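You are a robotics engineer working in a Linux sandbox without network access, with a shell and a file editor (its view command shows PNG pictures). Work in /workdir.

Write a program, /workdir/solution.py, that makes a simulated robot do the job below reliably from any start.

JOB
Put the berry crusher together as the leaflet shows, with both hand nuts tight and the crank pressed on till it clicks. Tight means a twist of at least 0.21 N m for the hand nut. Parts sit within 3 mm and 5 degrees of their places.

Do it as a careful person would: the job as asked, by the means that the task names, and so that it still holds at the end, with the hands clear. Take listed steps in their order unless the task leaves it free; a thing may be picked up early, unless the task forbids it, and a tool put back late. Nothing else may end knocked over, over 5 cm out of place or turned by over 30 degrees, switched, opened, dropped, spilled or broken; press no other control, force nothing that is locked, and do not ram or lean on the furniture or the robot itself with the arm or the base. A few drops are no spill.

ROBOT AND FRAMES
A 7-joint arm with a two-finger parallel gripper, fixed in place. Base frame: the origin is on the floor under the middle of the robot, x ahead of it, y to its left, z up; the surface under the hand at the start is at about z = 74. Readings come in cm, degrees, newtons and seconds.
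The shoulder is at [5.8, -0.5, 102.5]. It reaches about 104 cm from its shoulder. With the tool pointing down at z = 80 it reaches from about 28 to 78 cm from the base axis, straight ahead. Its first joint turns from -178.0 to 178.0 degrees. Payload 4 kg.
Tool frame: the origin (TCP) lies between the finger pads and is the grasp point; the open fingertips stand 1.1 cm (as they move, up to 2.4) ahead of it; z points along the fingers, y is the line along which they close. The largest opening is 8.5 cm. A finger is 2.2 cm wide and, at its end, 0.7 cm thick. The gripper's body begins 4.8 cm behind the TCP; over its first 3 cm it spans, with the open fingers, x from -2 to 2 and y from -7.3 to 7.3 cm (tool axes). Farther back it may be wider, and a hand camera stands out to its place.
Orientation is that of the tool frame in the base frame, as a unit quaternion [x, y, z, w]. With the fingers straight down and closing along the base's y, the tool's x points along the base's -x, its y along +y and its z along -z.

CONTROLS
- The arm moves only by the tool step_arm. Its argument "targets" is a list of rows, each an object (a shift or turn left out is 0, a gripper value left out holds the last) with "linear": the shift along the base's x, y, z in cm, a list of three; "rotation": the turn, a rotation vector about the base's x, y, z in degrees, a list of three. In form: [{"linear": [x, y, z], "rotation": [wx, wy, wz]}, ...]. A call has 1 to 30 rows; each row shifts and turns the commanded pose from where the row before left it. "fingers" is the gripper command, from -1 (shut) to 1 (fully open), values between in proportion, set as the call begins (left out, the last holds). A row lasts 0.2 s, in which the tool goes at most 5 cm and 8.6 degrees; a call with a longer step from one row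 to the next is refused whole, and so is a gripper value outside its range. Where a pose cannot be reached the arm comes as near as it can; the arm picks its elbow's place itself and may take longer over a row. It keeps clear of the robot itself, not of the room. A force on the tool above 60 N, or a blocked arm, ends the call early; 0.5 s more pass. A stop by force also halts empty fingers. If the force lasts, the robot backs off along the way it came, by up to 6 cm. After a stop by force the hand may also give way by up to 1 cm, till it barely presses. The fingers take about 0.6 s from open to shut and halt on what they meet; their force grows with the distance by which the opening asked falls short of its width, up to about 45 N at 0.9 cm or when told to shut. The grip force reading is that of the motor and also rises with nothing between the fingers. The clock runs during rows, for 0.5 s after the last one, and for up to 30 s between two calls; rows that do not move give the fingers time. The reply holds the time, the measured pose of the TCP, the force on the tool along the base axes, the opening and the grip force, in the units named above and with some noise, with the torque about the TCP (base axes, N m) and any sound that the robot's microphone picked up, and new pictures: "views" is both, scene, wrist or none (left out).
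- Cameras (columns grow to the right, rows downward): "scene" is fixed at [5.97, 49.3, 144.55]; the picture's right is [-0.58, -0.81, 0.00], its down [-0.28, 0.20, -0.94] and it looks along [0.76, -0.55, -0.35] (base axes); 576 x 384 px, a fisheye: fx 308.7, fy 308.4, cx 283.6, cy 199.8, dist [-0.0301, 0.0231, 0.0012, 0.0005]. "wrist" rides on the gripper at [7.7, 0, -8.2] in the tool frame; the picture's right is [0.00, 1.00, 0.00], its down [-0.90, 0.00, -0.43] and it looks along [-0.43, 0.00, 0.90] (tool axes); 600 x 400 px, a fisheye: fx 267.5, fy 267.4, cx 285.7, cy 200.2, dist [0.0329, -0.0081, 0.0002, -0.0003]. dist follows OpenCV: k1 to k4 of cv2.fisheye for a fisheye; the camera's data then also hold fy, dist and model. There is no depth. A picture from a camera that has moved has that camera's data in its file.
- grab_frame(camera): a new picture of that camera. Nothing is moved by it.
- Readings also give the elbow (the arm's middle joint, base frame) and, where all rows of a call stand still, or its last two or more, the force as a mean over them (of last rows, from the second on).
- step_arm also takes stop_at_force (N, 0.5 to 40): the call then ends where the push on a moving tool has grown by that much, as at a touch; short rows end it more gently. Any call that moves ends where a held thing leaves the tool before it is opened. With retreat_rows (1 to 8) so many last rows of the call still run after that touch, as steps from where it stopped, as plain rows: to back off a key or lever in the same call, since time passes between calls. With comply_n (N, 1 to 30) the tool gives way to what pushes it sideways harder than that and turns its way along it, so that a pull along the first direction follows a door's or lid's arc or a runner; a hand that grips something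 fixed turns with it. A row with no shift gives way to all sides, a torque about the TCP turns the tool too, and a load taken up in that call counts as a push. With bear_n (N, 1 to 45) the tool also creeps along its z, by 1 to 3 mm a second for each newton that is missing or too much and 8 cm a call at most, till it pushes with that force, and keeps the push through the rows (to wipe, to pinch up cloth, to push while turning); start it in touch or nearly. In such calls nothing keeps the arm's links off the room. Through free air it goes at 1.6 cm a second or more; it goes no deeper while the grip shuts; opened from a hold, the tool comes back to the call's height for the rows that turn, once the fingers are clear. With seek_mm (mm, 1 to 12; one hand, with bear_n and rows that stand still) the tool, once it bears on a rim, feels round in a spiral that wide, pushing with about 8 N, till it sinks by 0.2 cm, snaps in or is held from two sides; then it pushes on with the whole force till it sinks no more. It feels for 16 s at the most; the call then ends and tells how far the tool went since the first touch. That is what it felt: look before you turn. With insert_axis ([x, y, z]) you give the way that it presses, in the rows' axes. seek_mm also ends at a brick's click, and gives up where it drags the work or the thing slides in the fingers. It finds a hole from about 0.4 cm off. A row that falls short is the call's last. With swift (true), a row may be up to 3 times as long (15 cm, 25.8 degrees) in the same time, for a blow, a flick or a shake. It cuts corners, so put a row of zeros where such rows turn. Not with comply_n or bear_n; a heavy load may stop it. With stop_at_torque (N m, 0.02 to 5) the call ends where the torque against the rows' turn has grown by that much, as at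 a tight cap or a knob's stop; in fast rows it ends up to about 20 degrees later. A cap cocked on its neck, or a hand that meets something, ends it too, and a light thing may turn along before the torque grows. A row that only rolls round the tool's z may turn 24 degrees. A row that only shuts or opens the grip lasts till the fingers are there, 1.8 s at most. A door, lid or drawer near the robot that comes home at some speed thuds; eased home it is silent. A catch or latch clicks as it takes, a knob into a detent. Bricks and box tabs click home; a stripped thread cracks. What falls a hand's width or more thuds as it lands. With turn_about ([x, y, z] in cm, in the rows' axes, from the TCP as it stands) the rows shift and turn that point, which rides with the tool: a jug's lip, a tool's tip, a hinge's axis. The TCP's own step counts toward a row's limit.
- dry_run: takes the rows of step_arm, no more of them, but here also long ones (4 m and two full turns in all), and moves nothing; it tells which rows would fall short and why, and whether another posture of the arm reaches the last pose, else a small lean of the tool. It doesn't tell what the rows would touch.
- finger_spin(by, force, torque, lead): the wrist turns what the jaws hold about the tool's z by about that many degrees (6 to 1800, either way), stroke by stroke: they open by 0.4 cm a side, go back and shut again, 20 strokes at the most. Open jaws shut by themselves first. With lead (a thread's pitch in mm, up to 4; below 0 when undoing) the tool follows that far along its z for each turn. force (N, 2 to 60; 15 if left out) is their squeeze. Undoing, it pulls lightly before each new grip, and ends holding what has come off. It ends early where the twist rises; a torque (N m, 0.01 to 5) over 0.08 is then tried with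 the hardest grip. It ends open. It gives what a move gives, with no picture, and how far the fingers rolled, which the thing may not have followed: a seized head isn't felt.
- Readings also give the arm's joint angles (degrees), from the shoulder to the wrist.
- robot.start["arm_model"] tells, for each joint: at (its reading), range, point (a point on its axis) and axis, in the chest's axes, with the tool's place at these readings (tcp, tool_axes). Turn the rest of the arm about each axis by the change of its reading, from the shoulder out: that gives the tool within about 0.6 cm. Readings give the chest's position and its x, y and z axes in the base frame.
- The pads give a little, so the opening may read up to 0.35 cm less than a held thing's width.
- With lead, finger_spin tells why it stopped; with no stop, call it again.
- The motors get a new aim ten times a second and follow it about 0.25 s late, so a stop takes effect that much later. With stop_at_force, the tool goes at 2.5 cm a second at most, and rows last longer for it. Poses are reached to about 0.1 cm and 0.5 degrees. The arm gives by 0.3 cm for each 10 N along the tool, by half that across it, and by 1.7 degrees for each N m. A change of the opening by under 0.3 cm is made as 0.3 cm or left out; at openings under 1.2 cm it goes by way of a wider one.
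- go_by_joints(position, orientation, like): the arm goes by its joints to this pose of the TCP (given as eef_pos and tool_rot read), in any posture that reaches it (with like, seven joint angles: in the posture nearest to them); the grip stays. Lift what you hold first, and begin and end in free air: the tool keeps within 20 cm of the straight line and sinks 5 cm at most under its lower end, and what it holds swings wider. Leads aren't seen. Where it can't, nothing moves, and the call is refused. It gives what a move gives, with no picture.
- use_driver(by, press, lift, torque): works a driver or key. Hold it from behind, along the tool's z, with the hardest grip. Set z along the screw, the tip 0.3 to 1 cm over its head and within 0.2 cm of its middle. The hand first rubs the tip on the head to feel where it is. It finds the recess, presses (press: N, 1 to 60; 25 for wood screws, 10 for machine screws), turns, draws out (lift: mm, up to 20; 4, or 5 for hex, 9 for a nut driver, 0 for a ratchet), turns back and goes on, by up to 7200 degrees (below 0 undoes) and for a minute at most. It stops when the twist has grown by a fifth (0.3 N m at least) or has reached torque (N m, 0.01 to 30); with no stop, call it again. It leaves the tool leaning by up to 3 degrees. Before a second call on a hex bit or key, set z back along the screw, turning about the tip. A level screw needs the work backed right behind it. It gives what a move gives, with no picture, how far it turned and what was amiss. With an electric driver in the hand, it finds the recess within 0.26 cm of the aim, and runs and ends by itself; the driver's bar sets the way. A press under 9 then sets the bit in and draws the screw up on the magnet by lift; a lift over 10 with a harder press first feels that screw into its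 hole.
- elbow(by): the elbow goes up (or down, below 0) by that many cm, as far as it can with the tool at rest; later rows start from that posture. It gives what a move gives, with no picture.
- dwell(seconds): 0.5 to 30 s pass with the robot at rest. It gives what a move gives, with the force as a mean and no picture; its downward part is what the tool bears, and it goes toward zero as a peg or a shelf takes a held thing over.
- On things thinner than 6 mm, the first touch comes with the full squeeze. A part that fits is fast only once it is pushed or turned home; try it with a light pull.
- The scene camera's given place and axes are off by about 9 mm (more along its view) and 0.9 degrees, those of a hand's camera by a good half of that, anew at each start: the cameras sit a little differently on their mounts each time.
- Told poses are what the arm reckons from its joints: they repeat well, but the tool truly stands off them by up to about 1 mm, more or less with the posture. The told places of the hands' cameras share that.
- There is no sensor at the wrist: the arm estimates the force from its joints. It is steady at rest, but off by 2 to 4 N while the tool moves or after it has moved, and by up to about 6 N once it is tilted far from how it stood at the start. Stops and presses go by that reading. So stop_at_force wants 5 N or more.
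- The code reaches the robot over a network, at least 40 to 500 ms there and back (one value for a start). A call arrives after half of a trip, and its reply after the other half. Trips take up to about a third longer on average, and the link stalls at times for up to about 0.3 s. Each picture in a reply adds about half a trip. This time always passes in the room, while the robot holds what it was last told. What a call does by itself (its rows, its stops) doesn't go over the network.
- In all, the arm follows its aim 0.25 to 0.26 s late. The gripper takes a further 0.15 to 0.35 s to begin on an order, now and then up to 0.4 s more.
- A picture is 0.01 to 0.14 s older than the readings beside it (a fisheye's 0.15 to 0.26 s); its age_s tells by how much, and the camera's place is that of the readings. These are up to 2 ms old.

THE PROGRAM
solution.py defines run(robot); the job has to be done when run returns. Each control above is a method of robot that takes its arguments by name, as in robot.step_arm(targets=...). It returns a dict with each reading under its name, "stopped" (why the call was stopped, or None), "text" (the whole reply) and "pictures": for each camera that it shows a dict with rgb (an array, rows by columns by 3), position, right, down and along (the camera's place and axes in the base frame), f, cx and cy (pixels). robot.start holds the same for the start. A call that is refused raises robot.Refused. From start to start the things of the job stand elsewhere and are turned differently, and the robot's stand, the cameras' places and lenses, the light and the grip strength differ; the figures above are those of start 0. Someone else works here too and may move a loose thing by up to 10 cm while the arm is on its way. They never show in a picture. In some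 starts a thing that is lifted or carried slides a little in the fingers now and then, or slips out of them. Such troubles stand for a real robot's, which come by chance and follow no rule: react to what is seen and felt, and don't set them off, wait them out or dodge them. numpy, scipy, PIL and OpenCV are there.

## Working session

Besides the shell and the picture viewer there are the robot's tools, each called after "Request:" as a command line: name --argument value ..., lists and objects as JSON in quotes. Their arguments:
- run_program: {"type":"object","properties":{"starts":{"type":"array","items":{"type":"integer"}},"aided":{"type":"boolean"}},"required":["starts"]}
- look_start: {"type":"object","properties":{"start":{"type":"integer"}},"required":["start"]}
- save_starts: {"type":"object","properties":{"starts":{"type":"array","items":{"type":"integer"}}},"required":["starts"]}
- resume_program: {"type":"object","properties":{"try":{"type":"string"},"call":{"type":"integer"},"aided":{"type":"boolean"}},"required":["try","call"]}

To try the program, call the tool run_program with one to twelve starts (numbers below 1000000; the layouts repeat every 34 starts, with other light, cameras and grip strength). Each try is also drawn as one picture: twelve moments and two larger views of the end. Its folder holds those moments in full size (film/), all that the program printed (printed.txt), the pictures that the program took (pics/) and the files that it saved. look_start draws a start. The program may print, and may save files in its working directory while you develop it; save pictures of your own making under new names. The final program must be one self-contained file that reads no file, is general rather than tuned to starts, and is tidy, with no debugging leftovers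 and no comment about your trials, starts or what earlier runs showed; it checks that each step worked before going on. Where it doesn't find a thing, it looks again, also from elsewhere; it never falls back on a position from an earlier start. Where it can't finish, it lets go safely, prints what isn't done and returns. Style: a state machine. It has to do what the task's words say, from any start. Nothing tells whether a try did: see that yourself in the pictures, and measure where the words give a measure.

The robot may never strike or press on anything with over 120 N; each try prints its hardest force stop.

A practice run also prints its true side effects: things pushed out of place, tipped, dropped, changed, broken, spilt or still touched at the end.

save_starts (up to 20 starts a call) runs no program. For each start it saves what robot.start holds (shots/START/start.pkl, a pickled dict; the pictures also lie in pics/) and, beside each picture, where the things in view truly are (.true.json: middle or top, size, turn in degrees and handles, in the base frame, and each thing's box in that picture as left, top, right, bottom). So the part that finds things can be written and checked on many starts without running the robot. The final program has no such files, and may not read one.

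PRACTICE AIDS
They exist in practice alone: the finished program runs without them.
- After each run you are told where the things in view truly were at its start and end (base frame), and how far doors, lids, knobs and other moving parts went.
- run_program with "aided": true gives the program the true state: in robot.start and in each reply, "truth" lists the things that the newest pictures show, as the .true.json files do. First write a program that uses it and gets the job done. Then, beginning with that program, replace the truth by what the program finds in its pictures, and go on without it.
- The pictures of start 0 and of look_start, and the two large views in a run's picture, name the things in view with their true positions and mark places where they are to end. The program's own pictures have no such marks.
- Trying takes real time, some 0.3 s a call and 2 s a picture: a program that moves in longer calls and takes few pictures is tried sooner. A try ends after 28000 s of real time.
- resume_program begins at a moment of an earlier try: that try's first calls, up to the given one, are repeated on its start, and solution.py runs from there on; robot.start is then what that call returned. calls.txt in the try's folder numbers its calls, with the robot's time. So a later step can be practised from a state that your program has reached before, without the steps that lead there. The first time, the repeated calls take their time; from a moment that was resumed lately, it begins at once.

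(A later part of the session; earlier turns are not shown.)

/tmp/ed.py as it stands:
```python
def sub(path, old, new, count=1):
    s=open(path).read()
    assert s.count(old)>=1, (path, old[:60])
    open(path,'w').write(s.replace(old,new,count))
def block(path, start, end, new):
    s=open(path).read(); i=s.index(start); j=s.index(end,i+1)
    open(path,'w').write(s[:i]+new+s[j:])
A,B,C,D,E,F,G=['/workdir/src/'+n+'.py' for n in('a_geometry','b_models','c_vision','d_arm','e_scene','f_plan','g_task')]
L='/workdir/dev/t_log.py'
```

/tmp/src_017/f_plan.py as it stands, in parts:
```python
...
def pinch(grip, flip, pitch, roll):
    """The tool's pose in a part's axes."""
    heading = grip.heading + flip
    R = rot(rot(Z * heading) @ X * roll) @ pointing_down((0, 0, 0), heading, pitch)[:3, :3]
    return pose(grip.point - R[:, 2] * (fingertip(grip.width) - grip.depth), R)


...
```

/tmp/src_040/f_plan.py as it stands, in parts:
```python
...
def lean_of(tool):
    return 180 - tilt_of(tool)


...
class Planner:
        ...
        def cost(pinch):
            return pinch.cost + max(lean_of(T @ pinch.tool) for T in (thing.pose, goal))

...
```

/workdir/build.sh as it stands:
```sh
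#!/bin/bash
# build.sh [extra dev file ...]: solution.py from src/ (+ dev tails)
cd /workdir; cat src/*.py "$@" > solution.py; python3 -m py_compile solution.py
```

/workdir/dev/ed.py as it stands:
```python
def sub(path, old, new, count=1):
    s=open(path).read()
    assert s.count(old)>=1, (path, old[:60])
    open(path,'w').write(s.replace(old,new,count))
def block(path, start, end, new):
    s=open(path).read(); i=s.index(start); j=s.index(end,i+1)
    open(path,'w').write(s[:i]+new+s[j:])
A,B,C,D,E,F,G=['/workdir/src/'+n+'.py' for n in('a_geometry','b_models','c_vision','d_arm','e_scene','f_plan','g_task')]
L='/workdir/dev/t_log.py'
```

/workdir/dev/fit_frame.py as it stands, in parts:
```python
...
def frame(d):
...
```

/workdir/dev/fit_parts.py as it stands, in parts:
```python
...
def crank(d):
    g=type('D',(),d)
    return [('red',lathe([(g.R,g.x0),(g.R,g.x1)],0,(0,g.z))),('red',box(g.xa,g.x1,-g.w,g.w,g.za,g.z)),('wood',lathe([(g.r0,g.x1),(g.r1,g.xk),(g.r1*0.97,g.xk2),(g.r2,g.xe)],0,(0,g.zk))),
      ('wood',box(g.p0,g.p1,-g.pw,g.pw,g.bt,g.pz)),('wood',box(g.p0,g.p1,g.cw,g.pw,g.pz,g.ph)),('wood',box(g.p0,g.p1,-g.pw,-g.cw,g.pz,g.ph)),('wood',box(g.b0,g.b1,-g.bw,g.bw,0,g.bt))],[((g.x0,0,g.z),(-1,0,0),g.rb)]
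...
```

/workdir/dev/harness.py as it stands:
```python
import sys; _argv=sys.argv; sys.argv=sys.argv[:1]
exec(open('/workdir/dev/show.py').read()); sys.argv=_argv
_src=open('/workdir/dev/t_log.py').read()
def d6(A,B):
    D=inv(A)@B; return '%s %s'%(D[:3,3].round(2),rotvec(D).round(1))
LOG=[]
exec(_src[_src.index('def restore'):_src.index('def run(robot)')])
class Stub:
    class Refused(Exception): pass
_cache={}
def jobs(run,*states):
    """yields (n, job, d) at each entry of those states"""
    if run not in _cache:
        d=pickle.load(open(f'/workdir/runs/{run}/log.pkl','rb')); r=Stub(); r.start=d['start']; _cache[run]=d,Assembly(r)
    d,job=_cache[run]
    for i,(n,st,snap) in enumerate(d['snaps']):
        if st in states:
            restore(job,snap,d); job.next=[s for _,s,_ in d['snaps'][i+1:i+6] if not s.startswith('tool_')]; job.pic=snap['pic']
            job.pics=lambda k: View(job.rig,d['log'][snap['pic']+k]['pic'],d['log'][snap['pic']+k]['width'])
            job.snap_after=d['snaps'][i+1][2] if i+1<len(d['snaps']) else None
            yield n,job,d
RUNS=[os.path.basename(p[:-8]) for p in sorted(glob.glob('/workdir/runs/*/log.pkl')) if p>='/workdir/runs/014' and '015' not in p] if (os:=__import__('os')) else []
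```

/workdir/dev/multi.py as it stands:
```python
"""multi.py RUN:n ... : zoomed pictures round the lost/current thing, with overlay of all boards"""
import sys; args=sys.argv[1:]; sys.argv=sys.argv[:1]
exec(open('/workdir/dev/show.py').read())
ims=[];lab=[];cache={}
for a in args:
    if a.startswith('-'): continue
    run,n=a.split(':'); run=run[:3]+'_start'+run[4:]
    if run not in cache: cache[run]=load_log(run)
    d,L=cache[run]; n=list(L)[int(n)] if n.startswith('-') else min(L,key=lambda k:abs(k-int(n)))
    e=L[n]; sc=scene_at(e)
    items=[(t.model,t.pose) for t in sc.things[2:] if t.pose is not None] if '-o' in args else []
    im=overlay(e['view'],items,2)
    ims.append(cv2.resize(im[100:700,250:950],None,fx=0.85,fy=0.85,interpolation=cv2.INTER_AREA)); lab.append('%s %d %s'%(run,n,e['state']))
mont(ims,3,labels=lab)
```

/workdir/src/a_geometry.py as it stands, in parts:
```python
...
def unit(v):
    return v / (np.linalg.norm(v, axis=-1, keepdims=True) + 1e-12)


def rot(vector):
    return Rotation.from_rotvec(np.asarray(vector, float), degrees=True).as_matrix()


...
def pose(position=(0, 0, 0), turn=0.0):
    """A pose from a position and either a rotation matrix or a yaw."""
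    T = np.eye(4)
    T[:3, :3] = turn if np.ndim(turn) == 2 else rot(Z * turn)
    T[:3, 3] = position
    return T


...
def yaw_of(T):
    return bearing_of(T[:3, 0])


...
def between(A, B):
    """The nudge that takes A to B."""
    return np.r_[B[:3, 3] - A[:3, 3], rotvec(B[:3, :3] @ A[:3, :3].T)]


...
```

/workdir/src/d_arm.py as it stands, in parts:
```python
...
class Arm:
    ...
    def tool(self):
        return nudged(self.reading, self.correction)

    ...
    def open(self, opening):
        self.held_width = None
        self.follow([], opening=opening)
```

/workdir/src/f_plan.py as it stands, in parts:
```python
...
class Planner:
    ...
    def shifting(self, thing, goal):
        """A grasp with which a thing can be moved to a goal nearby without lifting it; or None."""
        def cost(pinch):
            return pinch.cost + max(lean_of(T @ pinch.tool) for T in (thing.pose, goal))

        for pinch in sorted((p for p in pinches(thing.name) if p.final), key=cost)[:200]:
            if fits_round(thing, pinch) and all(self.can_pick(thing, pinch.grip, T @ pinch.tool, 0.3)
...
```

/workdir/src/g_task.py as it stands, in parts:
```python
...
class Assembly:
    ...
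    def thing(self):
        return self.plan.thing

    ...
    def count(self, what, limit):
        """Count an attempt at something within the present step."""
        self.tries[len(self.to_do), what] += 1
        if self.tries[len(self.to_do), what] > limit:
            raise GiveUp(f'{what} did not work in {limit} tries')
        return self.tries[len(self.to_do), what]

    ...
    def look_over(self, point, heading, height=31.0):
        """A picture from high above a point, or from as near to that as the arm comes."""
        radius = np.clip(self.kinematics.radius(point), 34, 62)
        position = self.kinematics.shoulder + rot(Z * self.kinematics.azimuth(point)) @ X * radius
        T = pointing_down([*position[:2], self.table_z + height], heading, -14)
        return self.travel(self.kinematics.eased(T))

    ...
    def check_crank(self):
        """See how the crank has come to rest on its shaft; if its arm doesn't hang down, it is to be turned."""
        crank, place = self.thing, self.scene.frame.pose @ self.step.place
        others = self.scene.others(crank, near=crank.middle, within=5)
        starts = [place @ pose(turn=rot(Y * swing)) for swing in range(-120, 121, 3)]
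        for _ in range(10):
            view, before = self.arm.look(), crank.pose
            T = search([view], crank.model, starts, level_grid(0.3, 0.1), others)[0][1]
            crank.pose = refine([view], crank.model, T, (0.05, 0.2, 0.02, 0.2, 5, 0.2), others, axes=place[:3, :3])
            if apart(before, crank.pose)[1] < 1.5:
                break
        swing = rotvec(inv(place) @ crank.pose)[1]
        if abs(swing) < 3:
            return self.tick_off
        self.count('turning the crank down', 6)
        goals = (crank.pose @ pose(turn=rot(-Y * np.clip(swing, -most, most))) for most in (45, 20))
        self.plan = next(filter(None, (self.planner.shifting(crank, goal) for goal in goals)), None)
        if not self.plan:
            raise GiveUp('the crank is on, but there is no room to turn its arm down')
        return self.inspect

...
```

```bash
cd /workdir; awk '/choose .*crank/{f=1} f' runs/041_start310/log.txt | cut -c1-210; for r in runs/040_start* runs/041_start*; do echo $r $(grep -c "torque ask" $r/log.txt) $(grep -c "snap" $r/log.txt) $(grep "swing" $r/log.txt | tail -1); done; python3 dev/multi.py 041_310:197 041_310:199 041_310:-2 -o
```

```text
> choose #183 t=853 crank
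  at [ 57.1  -50.06  79.58] final True  lean 21/21 cpu 3.1
> inspect #183 t=853 crank
    #184 step_arm {'views': 'wrist', 'fingers': -0.12} 26 z 95.97 F [1.28, -1.03, -1.36] Tz -0.11 w 3.74 g 0.0 |  
  q 0.97 [ 57.15 -50.03  79.58] -38.8
> grasp #185 t=864 crank
    #187 step_arm {'views': 'none', 'stop_at_force': 10} 8 z 84.15 F [0.7, -1.3, 0.9] Tz 0.12 w 3.74 g 0.0 |  
    #188 step_arm {'views': 'wrist', 'fingers': -1.0} 1 z 84.20 F [0.37, -1.51, 0.9] Tz 0.04 w 2.56 g 34.7 |  
  gripped [-0.06 -0.01  0.02] [-0.6  0.   0.2] w 2.56 [0.88 0.96 0.89]
> carry #189 t=871 crank
> align #190 t=876 crank
  hold slid True [-0.01 -0.    0.06] [-0.  0.  0.] [0.96 0.92 0.89] was 0.85
  frame_here [0.03 0.08 0.02] [-0.  -0.  -0.1] off [0.06 0.02 0.1 ] [ 0.2 -0.2  0. ]
> insert #191 t=878 crank
    #192 step_arm {'views': 'none', 'stop_at_force': 16} 12 z 85.47 F [1.2, -1.6, -1.1] Tz 0.0 w 2.56 g 34.6 |  
  left 0.44 off [ 0.43 -0.04 -0.1 ] [ 0.   0.  -0.2]
> press #192 t=881 crank
    #193 step_arm {'views': 'none', 'stop_at_force': 40} 11 z 85.48 F [1.0, -15.2, -1.8] Tz 0.11 w 2.56 g 34.4 |  heard: snap
  left -0.11 off [-0.08  0.09  0.1 ] [0.2 1.  0.2]
> release #194 t=885 crank
    #195 step_arm {'views': 'none', 'fingers': -0.2} 1 z 85.49 F [0.98, -2.72, 0.67] Tz -0.18 w 3.49 g 0.1 |  
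> check_crank #196 t=888 crank
  swing [ 0.01 -0.   -0.01] [0.1 4.8 0. ] q 0.96
> inspect #198 t=891 crank
    #199 step_arm {'views': 'none', 'fingers': -0.01} 30 z 95.98 F [-0.5, 0.4, 1.9] Tz -0.17 w 4.18 g 0.0 |  
    #200 step_arm {'views': 'wrist', 'fingers': -0.01} 2 z 96.01 F [-0.2, 0.48, 1.97] Tz -0.11 w 4.18 g 0.0 |  
  q 0.83 [ 61.52 -19.69  80.94] -0.6
> grasp #201 t=901 crank
    #203 step_arm {'views': 'none', 'stop_at_force': 10} 7 z 85.56 F [0.4, -1.0, 2.3] Tz 0.04 w 4.18 g 0.1 |  
    #204 step_arm {'views': 'wrist', 'fingers': -1.0} 1 z 85.61 F [-0.27, -1.6, 2.56] Tz -0.09 w 2.59 g 35.1 |  
  gripped [ 0.03 -0.02 -0.02] [ 0. -0.  0.] w 2.59 [0. 0. 0.]
> shift #204 t=906 crank
> release #205 t=907 crank
    #206 step_arm {'views': 'none', 'fingers': -0.2} 1 z 85.61 F [1.35, -0.6, 1.48] Tz -0.11 w 3.46 g 0.1 |  
> check_crank #207 t=910 crank
  swing [ 0.07  0.02 -0.01] [ 0.  -1.2 -0. ] q 0.83
> tick_off #209 t=913 crank
> choose #209 t=913 
> put_cradle_back #209 t=913 
  cradle [ 61.84 -19.8   80.94] by [-0.06 -0.03 -0.    0.05  1.25  0.  ]
> finish #209 t=913 
    #210 step_arm {'views': 'none', 'fingers': 0.05} 1 z 90.59 F [-0.6, -0.21, 1.51] Tz -0.19 w 4.43 g 0.1 |  
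runs/040_start252 2 1 swing [-0.04 0. -0.01] [ 0.1 -0. -0. ] q 0.96
runs/040_start253 2 1 swing [-0.1 0.02 -0.01] [ 0.1 -0.2 -0. ] q 0.98
runs/040_start254 2 1 swing [ 0.01 -0.01 -0.01] [ 0.1 -0.3 -0. ] q 0.98
runs/040_start265 2 1 swing [ 0.05 0.08 -0.01] [ 0.1 -0.1 -0. ] q 0.93
runs/040_start266 2 1 swing [-0.03 0.03 -0.01] [ 0.1 0. -0. ] q 0.97
runs/040_start267 2 1 swing [-0.16 -0. -0.01] [0.1 0. 0. ] q 0.91
runs/040_start268 2 1 swing [ 0.01 0.03 -0.01] [ 0.1 -0.2 -0. ] q 0.98
runs/040_start269 2 1 swing [ 0.01 -0.07 -0.01] [ 0.1 0.1 -0. ] q 0.99
runs/041_start304 2 1 swing [ 0.07 0.06 -0.01] [ 0.1 -0. 0. ] q 0.95
runs/041_start305 2 1 swing [-0.06 -0.03 -0.01] [ 0.1 0.2 -0. ] q 0.98
runs/041_start306 2 1 swing [-0.05 0.04 -0.01] [ 0.1 0.2 -0. ] q 0.98
runs/041_start307 2 1 swing [-0.09 0.02 -0.01] [ 0.1 0.3 -0. ] q 0.98
runs/041_start308 2 1 swing [-0.04 0.04 -0.01] [ 0.1 -0.2 -0. ] q 0.94
runs/041_start309 2 1 swing [-0.08 0.07 -0.01] [ 0.1 -0. -0. ] q 0.98
runs/041_start310 2 1 swing [ 0.07 0.02 -0.01] [ 0. -1.2 -0. ] q 0.83
runs/041_start315 2 1 swing [ 0.03 0.02 -0.01] [ 0. -0. -0.] q 0.99
```

View /tmp/a.png

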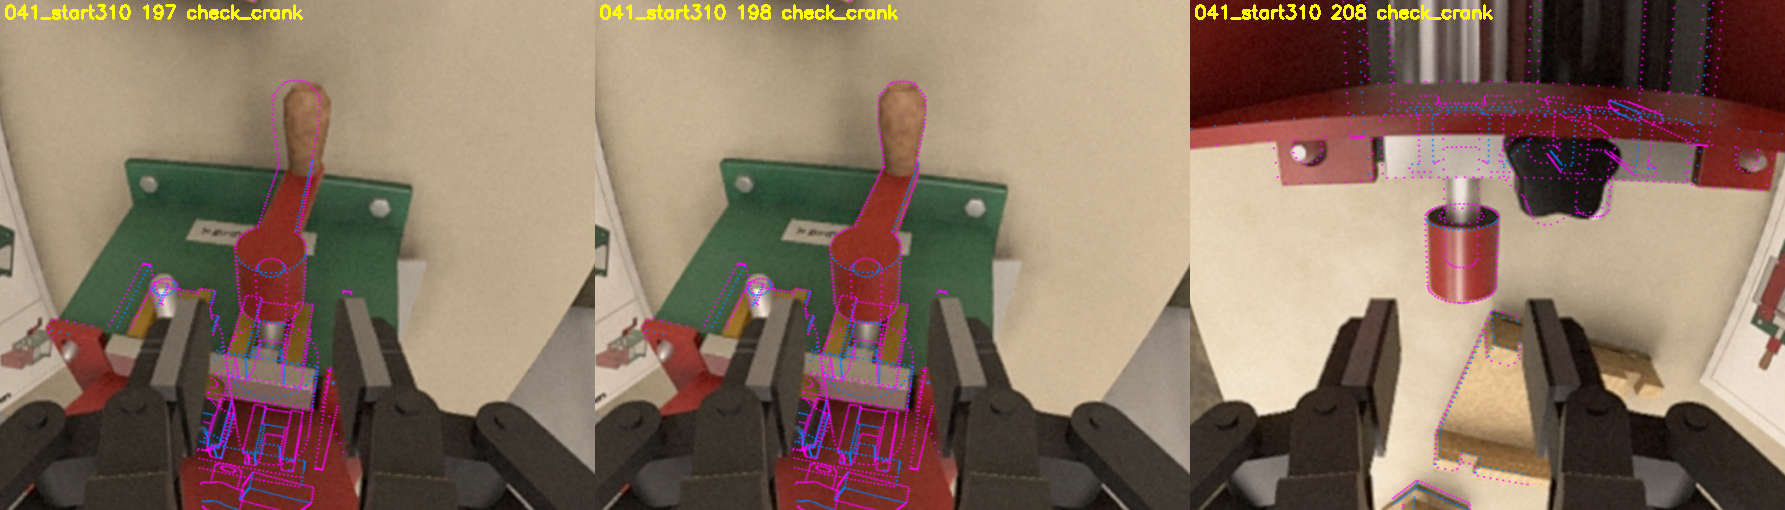

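```bash
cd /workdir; python3 - <<'EOF'
exec(open('/workdir/dev/ed.py').read())
sub(F,"""        def cost(pinch):
            return pinch.cost + max(lean_of(T @ pinch.tool) for T in (thing.pose, goal))
""","""        def cost(pinch):
            camera_over_frame = (thing.pose @ pinch.tool)[:3, 0] @ unit(self.scene.frame.middle - thing.middle) > 0.5
            return pinch.cost + max(lean_of(T @ pinch.tool) for T in (thing.pose, goal)) + 30 * camera_over_frame
""")
sub(G,"""        starts = [place @ pose(turn=rot(Y * swing)) for swing in range(-120, 121, 3)]
""","""        starts = [place @ pose(turn=rot(Y * swing)) for swing in range(-120, 121, 3)]
        if self.arm.tool[:3, 0] @ place[:3, 1] > 0:  # from this side the hub hides the arm
            self.look_over(crank.middle, yaw_of(place) - 90, self.TRAVEL + 3)
""")
EOF
./build.sh dev/t_log.py; echo '041_start310 196 check_crank' > dev/resume.txt; sed -n 190,200p runs/041_start310/calls.txt | cut -c1-150
```

```text
190 876.1 s step_arm
191 878.2 s step_arm
192 881.2 s step_arm
193 884.1 s step_arm
194 885.3 s step_arm
195 886.5 s step_arm
196 888.3 s step_arm
197 889.2 s step_arm
198 890.6 s step_arm
199 898.0 s step_arm
200 899.0 s step_arm
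```

Request:
resume_program --try "041_start310" --call 196

```text
start 310: the program ran to its end; ended at 983 s after 54 calls; force stops 0; side effects: none; picture: runs/042_start310/film.png
truly, at the start (base frame, cm): brass bearing middle [47.1, -15.9, 75.7], turned 67.0 degrees; brass bearing middle [48.9, -10.6, 75.7], turned 45.0 degrees; brass bearing middle [73.6, -20.7, 75.7], turned 68.0 degrees; brass bearing middle [47.9, -3.4, 75.7], turned 26.0 degrees; splash board middle [63.7, 38.3, 77.6], turned -14.0 degrees; splash board middle [62.6, 34.0, 77.6], turned -14.0 degrees; long drive roller middle [70.6, -36.4, 77.2], turned -19.0 degrees; black idle roller middle [63.7, -33.0, 77.2], turned -19.0 degrees; keeper bar middle [50.6, -35.2, 74.9], turned -46.0 degrees; keeper bar middle [75.8, 5.1, 74.9], turned 8.0 degrees; red hopper middle [51.3, 13.7, 77.6], turned -10.0 degrees; hand nut middle [52.5, -28.5, 75.3], turned 177.0 degrees; hand nut middle [68.1, 7.1, 75.3], turned 87.0 degrees; red crank middle [57.0, -50.0, 79.6], turned -129.0 degrees
truly, at the end (base frame, cm): brass bearing middle [61.7, -13.3, 83.5], turned 90.0 degrees; brass bearing middle [66.4, -13.4, 83.5], turned 90.0 degrees; long drive roller middle [61.7, -9.0, 83.5], turned 180.0 degrees; black idle roller middle [66.4, -8.2, 83.5], turned 0.0 degrees; keeper bar middle [64.1, -13.3, 85.2], turned -90.0 degrees; red hopper middle [64.1, -8.1, 88.8], turned -90.0 degrees; hand nut middle [63.9, -13.3, 87.5], turned 160.0 degrees; red crank middle [61.6, -19.8, 80.8], turned 180.0 degrees; roller cradle middle [67.3, -34.2, 75.8], turned -109.0 degrees; leaflet middle [92.1, -13.4, 87.3], turned -97.0 degrees; crank rest middle [58.0, -48.7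, 77.9], turned -129.0 degrees
The berry crusher is put together.
left 0 cpu 16 shift#203(crank) shift#213(crank) shift#223(crank) shift#233(crank) shift#243(crank)
```

```bash
cd /workdir; grep -E "swing|gripped|  q |fingers': -1" runs/042_start310/log.txt | cut -c1-210; python3 - <<'EOF'
exec(open('/workdir/dev/harness.py').read())
d=pickle.load(open('/workdir/runs/042_start310/log.pkl','rb')); F=d['F']
prev=None
for n,name,k,r in d['calls']:
    if n<200 or n>218: continue
    T=pose(r['eef_pos'],Rotation.from_quat(r['tool_rot']).as_matrix())
    if prev is not None: print(n,name,{a:b for a,b in k.items() if a!='targets'},len(k.get('targets',[])),between(prev,T).round(2),r['wrist_torque'],r['width'],r.get('heard'))
    prev=T
EOF
python3 dev/multi.py 042_310:198 042_310:200 042_310:203 042_310:206 042_310:208 042_310:-1 -o
```

```text
  swing [ 0.06  0.   -0.01] [ 0.1  4.9 -0. ] q 0.96
  q 0.96 [ 61.5  -19.82  80.94] -0.2
    #203 step_arm {'views': 'wrist', 'fingers': -1.0} 1 z 85.70 F [0.5, -0.35, 2.01] Tz -0.19 w 2.56 g 34.5 |  
  gripped [ 0.01 -0.    0.06] [ 1.1 -0.  -0. ] w 2.56 [0.99 0.96 0.87]
  swing [ 0.06 -0.   -0.01] [0.1 4.8 0. ] q 0.95
  q 0.96 [ 61.57 -19.84  80.94] -0.1
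    #213 step_arm {'views': 'wrist', 'fingers': -1.0} 1 z 85.62 F [-0.15, 0.94, 1.22] Tz -0.01 w 2.59 g 34.7 |  
  gripped [ 0.04  0.   -0.04] [-0.1 -0.  -0.1] w 2.59 [0.98 0.97 0.87]
  swing [ 0.02 -0.02 -0.01] [0.1 4.4 0. ] q 0.97
  q 0.98 [ 61.55 -19.84  80.94] -0.7
    #223 step_arm {'views': 'wrist', 'fingers': -1.0} 1 z 85.61 F [0.86, -1.89, 1.12] Tz -0.13 w 2.59 g 34.9 |  
  gripped [-0.   -0.01 -0.02] [-0.5 -0.  -0.1] w 2.59 [1.   0.96 0.87]
  swing [ 0.07 -0.04 -0.01] [ 0.1  4.8 -0. ] q 0.97
  q 0.96 [ 61.56 -19.86  80.94] -0.2
    #233 step_arm {'views': 'wrist', 'fingers': -1.0} 1 z 85.70 F [0.37, -0.26, 1.29] Tz 0.06 w 2.56 g 34.3 |  
  gripped [-0.04  0.    0.06] [ 1.2 -0.  -0.1] w 2.56 [0.99 0.96 0.87]
  swing [ 0.07 -0.04 -0.01] [0.1 4.7 0. ] q 0.98
  q 0.94 [ 61.59 -19.89  80.94] -0.3
    #243 step_arm {'views': 'wrist', 'fingers': -1.0} 1 z 85.57 F [0.22, -0.55, 1.81] Tz -0.18 w 2.59 g 34.5 |  
  gripped [ 0.   -0.   -0.06] [ 0.  -0.  -0.1] w 2.59 [0.99 0.97 0.87]
  swing [ 0.06 -0.08 -0.01] [0.1 1.7 0. ] q 0.98
201 step_arm {'views': 'none'} 3 [-0.31 -0.06 -2.58  0.08  0.08 -0.  ] [-0.31, 0.14, 0.01] 4.18 None
202 step_arm {'views': 'none', 'stop_at_force': 10} 7 [-0.29  0.02 -3.48  0.08 -0.08 -0.  ] [-0.02, 0.33, -0.01] 4.18 None
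203 step_arm {'views': 'wrist', 'fingers': -1.0} 1 [ 0.06  0.    0.07  0.32 -0.   -0.17] [-0.19, 0.15, -0.19] 2.56 None
204 step_arm {'views': 'none'} 1 [-0.21 -0.01  0.02 -0.01 -4.7   0.07] [0.06, 0.31, -0.18] 2.56 None
205 step_arm {'views': 'none', 'fingers': -0.19999999999999996} 1 [ 0.    0.   -0.1  -0.16  0.   -0.  ] [0.16, 0.27, -0.05] 3.38 None
206 step_arm {'views': 'wrist'} 6 [ 0.05 -0.02  4.97  0.    0.    0.  ] [-0.2, 0.25, -0.24] 3.38 None
207 step_arm {'views': 'wrist'} 1 [-0.01  0.01 -0.02  0.    0.    0.  ] [-0.2, 0.23, -0.23] 3.38 None
208 step_arm {'views': 'wrist'} 1 [ 0.   -0.01  0.01  0.    0.    0.  ] [-0.2, 0.22, -0.24] 3.38 None
209 step_arm {'views': 'wrist', 'fingers': -0.0117647058823529} 9 [ 0.68  0.05  5.36 -0.07  4.78  0.08] [-0.07, 0.22, -0.11] 4.21 None
210 step_arm {'views': 'wrist'} 4 [ 0.01 -0.02 -4.39  0.16 -0.   -0.01] [0.19, 0.26, -0.22] 4.21 None
211 step_arm {'views': 'none'} 3 [-0.26  0.05 -2.41  0.    0.    0.  ] [-0.03, 0.19, -0.3] 4.21 None
212 step_arm {'views': 'none', 'stop_at_force': 10} 7 [-0.22 -0.01 -3.57  0.    0.    0.  ] [-0.04, 0.09, 0.0] 4.21 None
213 step_arm {'views': 'wrist', 'fingers': -1.0} 1 [-0.03 -0.04  0.05  0.    0.    0.  ] [0.02, 0.11, -0.01] 2.59 None
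214 step_arm {'views': 'none'} 1 [-0.25 -0.03  0.01  0.08 -5.11  0.07] [-0.1, 0.23, -0.2] 2.59 None
215 step_arm {'views': 'none', 'fingers': -0.19999999999999996} 1 [0.   0.   0.01 0.16 0.16 0.  ] [-0.08, 0.25, -0.18] 3.46 None
216 step_arm {'views': 'wrist'} 6 [ 0.05  0.03  4.96 -0.08  0.08  0.  ] [-0.06, 0.21, -0.17] 3.46 None
217 step_arm {'views': 'wrist'} 1 [-0.01  0.01 -0.02  0.08 -0.08 -0.  ] [-0.05, 0.21, -0.17] 3.46 None
218 step_arm {'views': 'wrist'} 1 [0.01 0.   0.01 0.   0.   0.  ] [-0.05, 0.23, -0.17] 3.46 None
```

View /tmp/a.png

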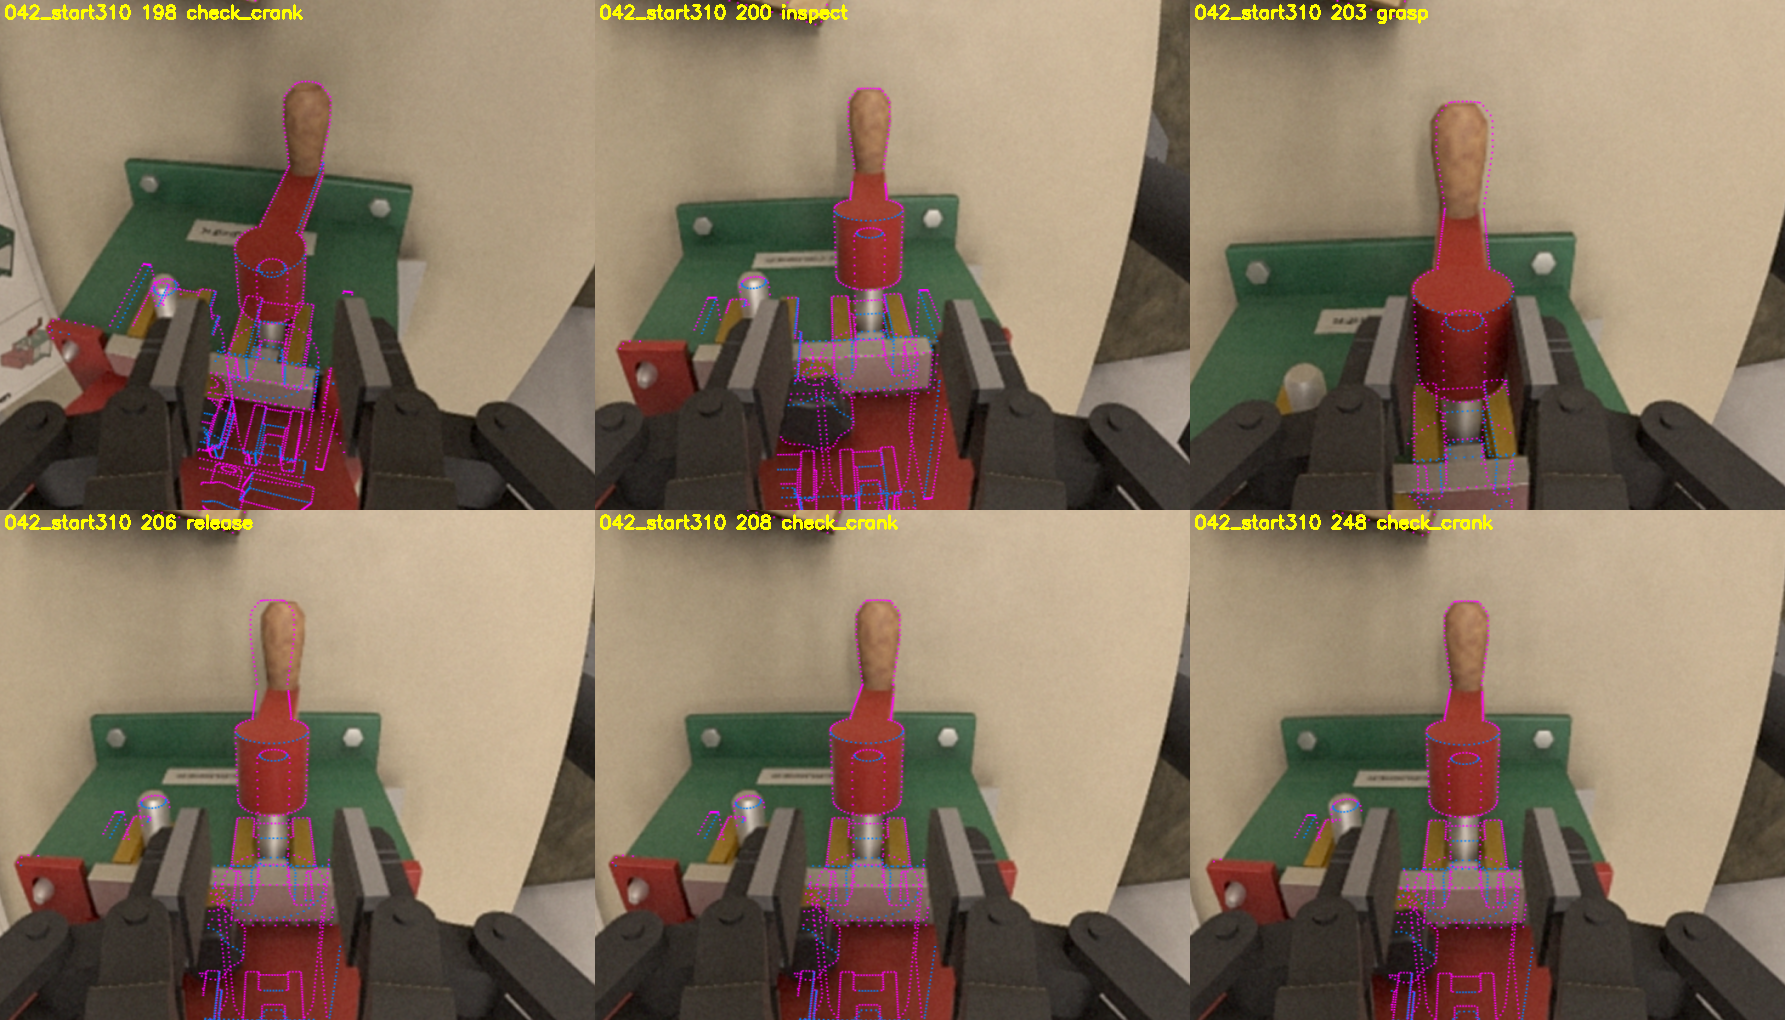

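```bash
cd /workdir; python3 - <<'EOF'
exec(open('/workdir/dev/ed.py').read())
sub(G,"""        if abs(swing) < 3:
            return self.tick_off
        self.count('turning the crank down', 6)
""","""        if abs(swing) < (3 if self.count('turning the crank down', 8) < 7 else 5):
            return self.tick_off
""")
EOF
./build.sh dev/t_log.py
```

```text
(no output)
```

Request:
run_program --starts '[357,358,359,360,361,362,363,364]'

```text
start 357: the program ran to its end; ended at 902 s after 215 calls; force stops 0; side effects: none; picture: runs/043_start357/film.png
truly, at the start (base frame, cm): brass bearing middle [61.6, 5.7, 75.7], turned -10.0 degrees; brass bearing middle [53.7, 6.0, 75.7], turned -27.0 degrees; brass bearing middle [53.5, -41.6, 75.7], turned -116.0 degrees; brass bearing middle [70.8, -20.3, 75.7], turned 25.0 degrees; splash board middle [52.9, 37.7, 77.6], turned 24.0 degrees; splash board middle [54.7, 33.6, 77.6], turned 24.0 degrees; long drive roller middle [61.2, -31.3, 77.2], turned -11.0 degrees; black idle roller middle [53.9, -28.9, 77.2], turned -11.0 degrees; keeper bar middle [48.0, -13.5, 74.9], turned -127.0 degrees; keeper bar middle [69.6, 25.4, 74.9], turned 41.0 degrees; red hopper middle [52.2, 18.5, 77.6], turned 4.0 degrees; hand nut middle [73.1, -36.7, 75.3], turned 99.0 degrees; red crank middle [53.1, -55.1, 79.6], turned -108.0 degrees; roller cradle middle [57.7, -29.6, 75.8], turned -101.0 degrees
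truly, at the end (base frame, cm): brass bearing middle [66.4, -13.4, 83.5], turned -90.0 degrees; brass bearing middle [61.7, -13.3, 83.5], turned 90.0 degrees; long drive roller middle [61.7, -8.9, 83.5], turned 0.0 degrees; black idle roller middle [66.4, -8.1, 83.5], turned 180.0 degrees; keeper bar middle [64.1, -13.4, 85.2], turned -90.0 degrees; red hopper middle [64.1, -8.0, 88.8], turned -90.0 degrees; hand nut middle [64.0, -13.2, 87.5], turned 86.0 degrees; red crank middle [61.6, -19.7, 80.8], turned 5.0 degrees; roller cradle middle [57.1, -32.1, 75.8], turned -101.0 degrees; leaflet middle [88.1, 1.6, 87.3], turned -89.0 degrees
The berry crusher is put together.
left 0 cpu 51 slid#105(drive roller 0.14 0) slid#116(keeper 0.04 0) slid#185(hopper 0.09 0) clear_way#189(crank) shift#195(crank)

start 358: the program ran to its end; ended at 1028 s after 253 calls; force stops 0; side effects: none; picture: runs/043_start358/film.png
truly, at the start (base frame, cm): brass bearing middle [43.8, 5.5, 75.7], turned -77.0 degrees; brass bearing middle [62.0, 37.0, 75.7], turned -14.0 degrees; brass bearing middle [42.4, -13.1, 75.7], turned 17.0 degrees; brass bearing middle [38.5, -5.9, 75.7], turned -124.0 degrees; splash board middle [44.0, 36.1, 77.6], turned -6.0 degrees; splash board middle [43.5, 31.7, 77.6], turned -6.0 degrees; long drive roller middle [49.2, -32.0, 77.2], turned 2.0 degrees; black idle roller middle [41.5, -31.3, 77.2], turned 2.0 degrees; keeper bar middle [57.9, -25.1, 74.9], turned -50.0 degrees; keeper bar middle [66.0, 15.1, 74.9], turned -39.0 degrees; red hopper middle [42.6, 18.2, 77.6], turned -9.0 degrees; hand nut middle [40.0, -18.4, 75.3], turned -178.0 degrees; hand nut middle [43.6, 42.2, 75.3], turned -33.0 degrees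; red crank middle [45.6, -53.7, 79.6], turned -118.0 degrees; roller cradle middle [45.4, -31.2, 75.8], turned -88.0 degrees
truly, at the end (base frame, cm): brass bearing middle [51.7, -13.3, 83.5], turned 90.0 degrees; brass bearing middle [56.3, -13.3, 83.5], turned 90.0 degrees; long drive roller middle [51.7, -8.9, 83.5], turned 0.0 degrees; black idle roller middle [56.3, -8.0, 83.5], turned 0.0 degrees; keeper bar middle [54.0, -13.3, 85.2], turned -90.0 degrees; red hopper middle [54.1, -8.0, 88.8], turned -90.0 degrees; hand nut middle [53.9, -13.3, 87.5], turned 158.0 degrees; red crank middle [51.7, -19.7, 80.8], turned 4.0 degrees; roller cradle middle [44.6, -32.7, 75.8], turned -88.0 degrees; leaflet middle [84.4, 2.6, 87.3], turned -84.0 degrees
The berry crusher is put together.
left 0 cpu 72 slid#69(bearing 0.16 0) slid#93(board 0.50 0) slid#128(drive roller 0.11 0) dropped#150(keeper) look_for#151(keeper) slid#224(hopper 0.06 0) clear_way#228(crank) shift#233(crank)

start 359: the program ran to its end; ended at 925 s after 238 calls; force stops 0; side effects: none; picture: runs/043_start359/film.png
truly, at the start (base frame, cm): brass bearing middle [47.2, 6.5, 75.7], turned -91.0 degrees; brass bearing middle [64.9, 14.7, 75.7], turned -21.0 degrees; brass bearing middle [48.9, 0.6, 75.7], turned 13.0 degrees; brass bearing middle [71.6, 11.6, 75.7], turned 33.0 degrees; splash board middle [65.7, 41.0, 77.6], turned -20.0 degrees; splash board middle [64.2, 36.9, 77.6], turned -20.0 degrees; long drive roller middle [73.7, -27.3, 77.2], turned -24.0 degrees; black idle roller middle [67.2, -23.3, 77.2], turned -24.0 degrees; keeper bar middle [52.9, -18.6, 74.9], turned -26.0 degrees; keeper bar middle [51.0, -7.4, 74.9], turned 19.0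 degrees; red hopper middle [52.2, 20.5, 77.6], turned -89.0 degrees; hand nut middle [59.5, -48.1, 75.3], turned -97.0 degrees; hand nut middle [77.4, 7.2, 75.3], turned 132.0 degrees; red crank middle [49.3, -47.9, 79.6], turned -105.0 degrees; crank rest middle [49.7, -46.4, 77.9], turned -105.0 degrees
truly, at the end (base frame, cm): brass bearing middle [61.7, 2.3, 83.5], turned -90.0 degrees; brass bearing middle [61.7, -8.3, 83.5], turned 90.0 degrees; brass bearing middle [66.4, -8.3, 83.5], turned 90.0 degrees; brass bearing middle [66.4, 2.3, 83.5], turned 90.0 degrees; splash board middle [58.5, -3.1, 82.4], turned -90.0 degrees; splash board middle [69.5, -3.1, 82.4], turned -90.0 degrees; long drive roller middle [61.7, -3.9, 83.5], turned 179.0 degrees; black idle roller middle [66.4, -3.1, 83.5], turned 180.0 degrees; keeper bar middle [64.1, 2.3, 85.2], turned 90.0 degrees; keeper bar middle [64.1, -8.4, 85.2], turned 90.0 degrees; red hopper middle [64.1, -3.1, 88.8], turned -90.0 degrees; hand nut middle [64.0, -8.4, 87.5], turned -75.0 degrees; hand nut middle [64.0, 2.4, 87.5], turned 105.0 degrees; red crank middle [61.6, -14.7, 80.8], turned 179.0 degrees; roller cradle middle [70.5, -24.8, 75.8], turned -114.0 degrees; leaflet middle [93.3, -5.4, 87.3], turned -95.0 degrees
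The berry crusher is put together.
left 0 cpu 58 slid#76(board 0.02 0) slid#138(keeper 0.08 0) slid#207(hopper 0.12 0) shift#231(crank)

start 360: the program ran to its end; ended at 1084 s after 249 calls; force stops 0; side effects: none; picture: runs/043_start360/film.png
truly, at the start (base frame, cm): brass bearing middle [61.6, 32.1, 75.7], turned 55.0 degrees; brass bearing middle [62.5, 16.8, 75.7], turned -25.0 degrees; brass bearing middle [52.5, -11.8, 75.7], turned -54.0 degrees; brass bearing middle [62.8, -16.9, 75.7], turned -85.0 degrees; splash board middle [60.3, 45.8, 77.6], turned 18.0 degrees; splash board middle [61.6, 41.6, 77.6], turned 18.0 degrees; long drive roller middle [55.4, -26.4, 77.2], turned -9.0 degrees; black idle roller middle [48.1, -24.3, 77.2], turned -9.0 degrees; keeper bar middle [68.8, -12.7, 74.9], turned -7.0 degrees; keeper bar middle [72.8, 25.0, 74.9], turned -66.0 degrees; red hopper middle [51.1, 27.7, 77.6], turned 1.0 degrees; hand nut middle [53.4, -46.0, 75.3], turned 101.0 degrees; hand nut middle [46.7, 11.3, 75.3], turned -93.0 degrees; red crank middle [45.0, -41.5, 79.6], turned -86.0 degrees; crank rest middle [44.9, -39.9, 77.9], turned -86.0 degrees; roller cradle middle [51.9, -24.8, 75.8], turned -99.0 degrees
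truly, at the end (base frame, cm): brass bearing middle [56.7, -3.3, 83.5], turned 90.0 degrees; brass bearing middle [61.4, -3.3, 83.5], turned -90.0 degrees; long drive roller middle [56.7, 1.1, 83.5], turned 0.0 degrees; black idle roller middle [61.4, 2.0, 83.5], turned 180.0 degrees; keeper bar middle [59.1, -3.4, 85.2], turned 90.0 degrees; red hopper middle [59.1, 2.0, 88.8], turned -90.0 degrees; hand nut middle [58.9, -3.2, 87.5], turned 141.0 degrees; red crank middle [56.7, -9.7, 80.8], turned 5.0 degrees; roller cradle middle [51.7, -24.8, 75.8], turned -98.0 degrees; leaflet middle [84.5, -3.5, 87.3], turned -86.0 degrees; crank rest middle [44.9, -39.9, 77.9], turned -86.0 degrees
The berry crusher is put together.
left 0 cpu 93 dropped#22(bearing) look_for#23(bearing) dropped#58(bearing) look_for#59(bearing) slid#86(bearing 0.04 0) slid#135(board 0.10 0) slid#160(drive roller 0.18 1) slid#182(keeper 0.08 0) slid#193(nut 0.07 0) slid#211(nut 0.20 1) slid#229(hopper 0.12 0)

start 361: the program ran to its end; ended at 859 s after 203 calls; force stops 0; side effects: none; picture: runs/043_start361/film.png
truly, at the start (base frame, cm): brass bearing middle [43.7, -21.7, 75.7], turned -59.0 degrees; brass bearing middle [51.6, 4.4, 75.7], turned -21.0 degrees; brass bearing middle [42.7, -11.5, 75.7], turned -38.0 degrees; brass bearing middle [44.5, 7.2, 75.7], turned -121.0 degrees; splash board middle [51.4, 25.8, 77.6], turned -26.0 degrees; splash board middle [49.4, 21.8, 77.6], turned -26.0 degrees; long drive roller middle [64.3, -31.3, 77.2], turned 31.0 degrees; black idle roller middle [57.3, -34.4, 77.2], turned 31.0 degrees; keeper bar middle [48.0, -31.1, 74.9], turned 1.0 degrees; keeper bar middle [69.9, 5.7, 74.9], turned -171.0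 degrees; red hopper middle [70.4, 24.0, 77.6], turned 51.0 degrees; hand nut middle [56.7, -53.6, 75.3], turned -5.0 degrees; hand nut middle [43.2, 41.4, 75.3], turned -159.0 degrees; red crank middle [43.1, -47.0, 79.6], turned -110.0 degrees; board stand middle [50.4, 23.8, 75.2], turned -116.0 degrees
truly, at the end (base frame, cm): brass bearing middle [56.7, -13.3, 83.5], turned 90.0 degrees; brass bearing middle [61.4, -13.3, 83.5], turned -90.0 degrees; splash board middle [53.5, -8.1, 82.4], turned -90.0 degrees; splash board middle [64.5, -8.1, 82.4], turned -90.0 degrees; long drive roller middle [56.6, -8.9, 83.5], turned 0.0 degrees; black idle roller middle [61.4, -8.0, 83.5], turned 0.0 degrees; keeper bar middle [59.1, -13.4, 85.2], turned 90.0 degrees; red hopper middle [59.1, -8.0, 88.8], turned 90.0 degrees; hand nut middle [59.1, -13.3, 87.5], turned 15.0 degrees; red crank middle [56.6, -19.7, 80.8], turned 15.0 degrees; roller cradle middle [60.6, -32.4, 75.8], turned -59.0 degrees; leaflet middle [86.3, -10.9, 87.3], turned -85.0 degrees; crank rest middle [43.6, -45.5, 77.9], turned -110.0 degrees
The berry crusher is put together.
left 0 cpu 48 slid#183(hopper 0.09 0)

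start 362: the program ran to its end; ended at 912 s after 209 calls; force stops 0; side effects: none; picture: runs/043_start362/film.png
truly, at the start (base frame, cm): brass bearing middle [39.2, -12.0, 75.7], turned 100.0 degrees; brass bearing middle [35.7, 4.1, 75.7], turned 121.0 degrees; brass bearing middle [51.6, 15.0, 75.7], turned 172.0 degrees; brass bearing middle [42.6, 13.6, 75.7], turned 43.0 degrees; splash board middle [43.4, 47.6, 77.6], turned 9.0 degrees; splash board middle [44.1, 43.2, 77.6], turned 9.0 degrees; long drive roller middle [60.0, -20.3, 77.2], turned 40.0 degrees; black idle roller middle [53.5, -24.4, 77.2], turned 40.0 degrees; keeper bar middle [38.6, -21.7, 74.9], turned -148.0 degrees; keeper bar middle [71.2, 33.1, 74.9], turned 46.0 degrees; red hopper middle [45.8, 28.7, 77.6], turned -5.0 degrees; hand nut middle [37.7, -1.2, 75.3], turned 65.0 degrees; hand nut middle [68.4, 9.9, 75.3], turned -35.0 degrees; red crank middle [50.0, -42.9, 79.6], turned -119.0 degrees
truly, at the end (base frame, cm): brass bearing middle [56.4, -3.3, 83.5], turned 90.0 degrees; brass bearing middle [56.4, 7.3, 83.5], turned -90.0 degrees; brass bearing middle [51.7, 7.3, 83.5], turned 90.0 degrees; brass bearing middle [51.7, -3.3, 83.5], turned -90.0 degrees; splash board middle [48.5, 2.0, 82.4], turned 90.0 degrees; splash board middle [59.5, 2.0, 82.4], turned 90.0 degrees; long drive roller middle [51.7, 1.1, 83.5], turned 0.0 degrees; black idle roller middle [56.3, 2.0, 83.5], turned -180.0 degrees; keeper bar middle [54.1, 7.3, 85.2], turned -90.0 degrees; keeper bar middle [54.1, -3.4, 85.2], turned 90.0 degrees; red hopper middle [54.1, 2.0, 88.8], turned -90.0 degrees; hand nut middle [54.1, -3.3, 87.5], turned -3.0 degrees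; hand nut middle [54.1, 7.2, 87.5], turned -40.0 degrees; red crank middle [51.6, -9.7, 80.8], turned 12.0 degrees; roller cradle middle [56.4, -21.9, 75.8], turned -50.0 degrees; leaflet middle [85.7, -5.7, 87.3], turned -92.0 degrees
The berry crusher is put together.
left 0 cpu 74 slid#57(bearing 0.36 0) slid#69(board 0.07 0) slid#82(board 0.55 0) slid#106(drive roller 0.09 0) withdraw#173(hopper) look_for#175(hopper) slid#188(hopper 0.13 0)

start 363: the program ran to its end; ended at 1414 s after 314 calls; force stops 0; side effects: none; picture: runs/043_start363/film.png
truly, at the start (base frame, cm): brass bearing middle [51.9, 13.7, 75.7], turned 77.0 degrees; brass bearing middle [78.6, 34.8, 75.7], turned 101.0 degrees; brass bearing middle [69.0, -5.3, 75.7], turned -63.0 degrees; brass bearing middle [55.5, -14.9, 75.7], turned 149.0 degrees; splash board middle [54.8, 52.8, 77.6], turned 15.0 degrees; splash board middle [55.9, 48.6, 77.6], turned 15.0 degrees; long drive roller middle [81.4, -19.7, 77.2], turned 21.0 degrees; black idle roller middle [73.9, -21.4, 77.2], turned 21.0 degrees; keeper bar middle [52.8, -5.8, 74.9], turned -39.0 degrees; keeper bar middle [53.7, 5.2, 74.9], turned 130.0 degrees; red hopper middle [66.6, 29.8, 77.6], turned -13.0 degrees; hand nut middle [62.1, -45.1, 75.3], turned 127.0 degrees; hand nut middle [53.4, 19.9, 75.3], turned -152.0 degrees; red crank middle [56.9, -31.6, 79.6], turned -107.0 degrees; board stand middle [55.3, 50.7, 75.2], turned -75.0 degrees
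truly, at the end (base frame, cm): brass bearing middle [71.4, 1.7, 83.5], turned -90.0 degrees; brass bearing middle [66.7, 1.7, 83.5], turned 90.0 degrees; splash board middle [63.5, 7.0, 82.4], turned 90.0 degrees; splash board middle [74.5, 7.0, 82.4], turned 90.0 degrees; long drive roller middle [66.6, 6.1, 83.5], turned 0.0 degrees; black idle roller middle [71.3, 7.0, 83.5], turned 0.0 degrees; keeper bar middle [69.1, 1.6, 85.2], turned -90.0 degrees; red hopper middle [69.1, 7.0, 88.8], turned -90.0 degrees; hand nut middle [69.0, 1.6, 87.5], turned -77.0 degrees; red crank middle [66.7, -4.7, 80.8], turned 1.0 degrees; roller cradle middle [77.4, -20.1, 75.8], turned -69.0 degrees; crank rest middle [57.4, -30.1, 77.9], turned -107.0 degrees; leaflet middle [102.2, 5.2, 87.3], turned -89.0 degrees
The berry crusher is put together.
left 0 cpu 208 slid#23(bearing 0.15 0) dropped#34(bearing) look_for#35(bearing) dropped#71(bearing) look_for#72(bearing) dropped#85(bearing) look_for#86(bearing) dropped#101(bearing) look_for#102(bearing) slid#168(drive roller 0.14 0) slid#180(keeper 0.15 0) slid#191(keeper 0.07 0) slid#202(nut 0.06 1) dropped#220(nut) look_for#221(nut) look_for#246(nut) slid#265(nut 0.16 2)

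start 364: the program ran to its end; ended at 1564 s after 413 calls; force stops 0; side effects: none; picture: runs/043_start364/film.png
truly, at the start (base frame, cm): brass bearing middle [35.7, 16.7, 75.7], turned 88.0 degrees; brass bearing middle [49.1, -6.0, 75.7], turned 65.0 degrees; brass bearing middle [33.9, 4.9, 75.7], turned 56.0 degrees; brass bearing middle [39.5, 9.4, 75.7], turned 110.0 degrees; splash board middle [41.0, 52.6, 77.6], turned 28.0 degrees; splash board middle [43.1, 48.7, 77.6], turned 28.0 degrees; long drive roller middle [59.1, -25.9, 77.2], turned -11.0 degrees; black idle roller middle [51.8, -23.4, 77.2], turned -11.0 degrees; keeper bar middle [43.1, -27.7, 74.9], turned 1.0 degrees; keeper bar middle [68.9, 20.6, 74.9], turned 115.0 degrees; red hopper middle [41.5, 28.6, 77.6], turned 6.0 degrees; hand nut middle [68.1, -2.9, 75.3], turned 177.0 degrees; hand nut middle [41.7, 15.7, 75.3], turned -42.0 degrees; red crank middle [43.1, -38.9, 79.6], turned -80.0 degrees; board stand middle [42.1, 50.7, 75.2], turned -62.0 degrees
truly, at the end (base frame, cm): brass bearing middle [56.4, 1.7, 83.5], turned 90.0 degrees; brass bearing middle [51.7, 1.7, 83.5], turned -90.0 degrees; long drive roller middle [51.7, 6.1, 83.5], turned 0.0 degrees; black idle roller middle [56.4, 7.0, 83.5], turned -180.0 degrees; keeper bar middle [54.1, 1.6, 85.2], turned 90.0 degrees; red hopper middle [54.1, 7.0, 88.8], turned -90.0 degrees; hand nut middle [53.9, 1.7, 87.5], turned 174.0 degrees; red crank middle [51.8, -4.7, 80.8], turned 0.0 degrees; roller cradle middle [55.5, -24.1, 75.8], turned -101.0 degrees; leaflet middle [87.7, 10.9, 87.3], turned -92.0 degrees
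The berry crusher is put together.
left 0 cpu 186 slid#34(bearing 0.43 0) dropped#80(board) look_for#81(board) slid#94(board 0.01 0) look_for#124(board) look_for#142(board) look_for#149(board) slid#165(board 0.55 0) dropped#176(board) look_for#177(board) look_for#203(board) slid#228(board 0.07 1) slid#241(board 0.13 0) slid#255(board 2.87 13) unjam#261(board) unjam#267(board) set_aside#268(board) slid#270(board 0.45 10) set_aside#270(board) slid#282(board 0.59 0) slid#308(drive roller 0.08 0) withdraw#328(keeper) look_for#330(keeper) slid#343(keeper 0.05 0) slid#355(nut 0.11 0) slid#391(hopper 0.07 0) slid#402(crank 0.14 0)
```

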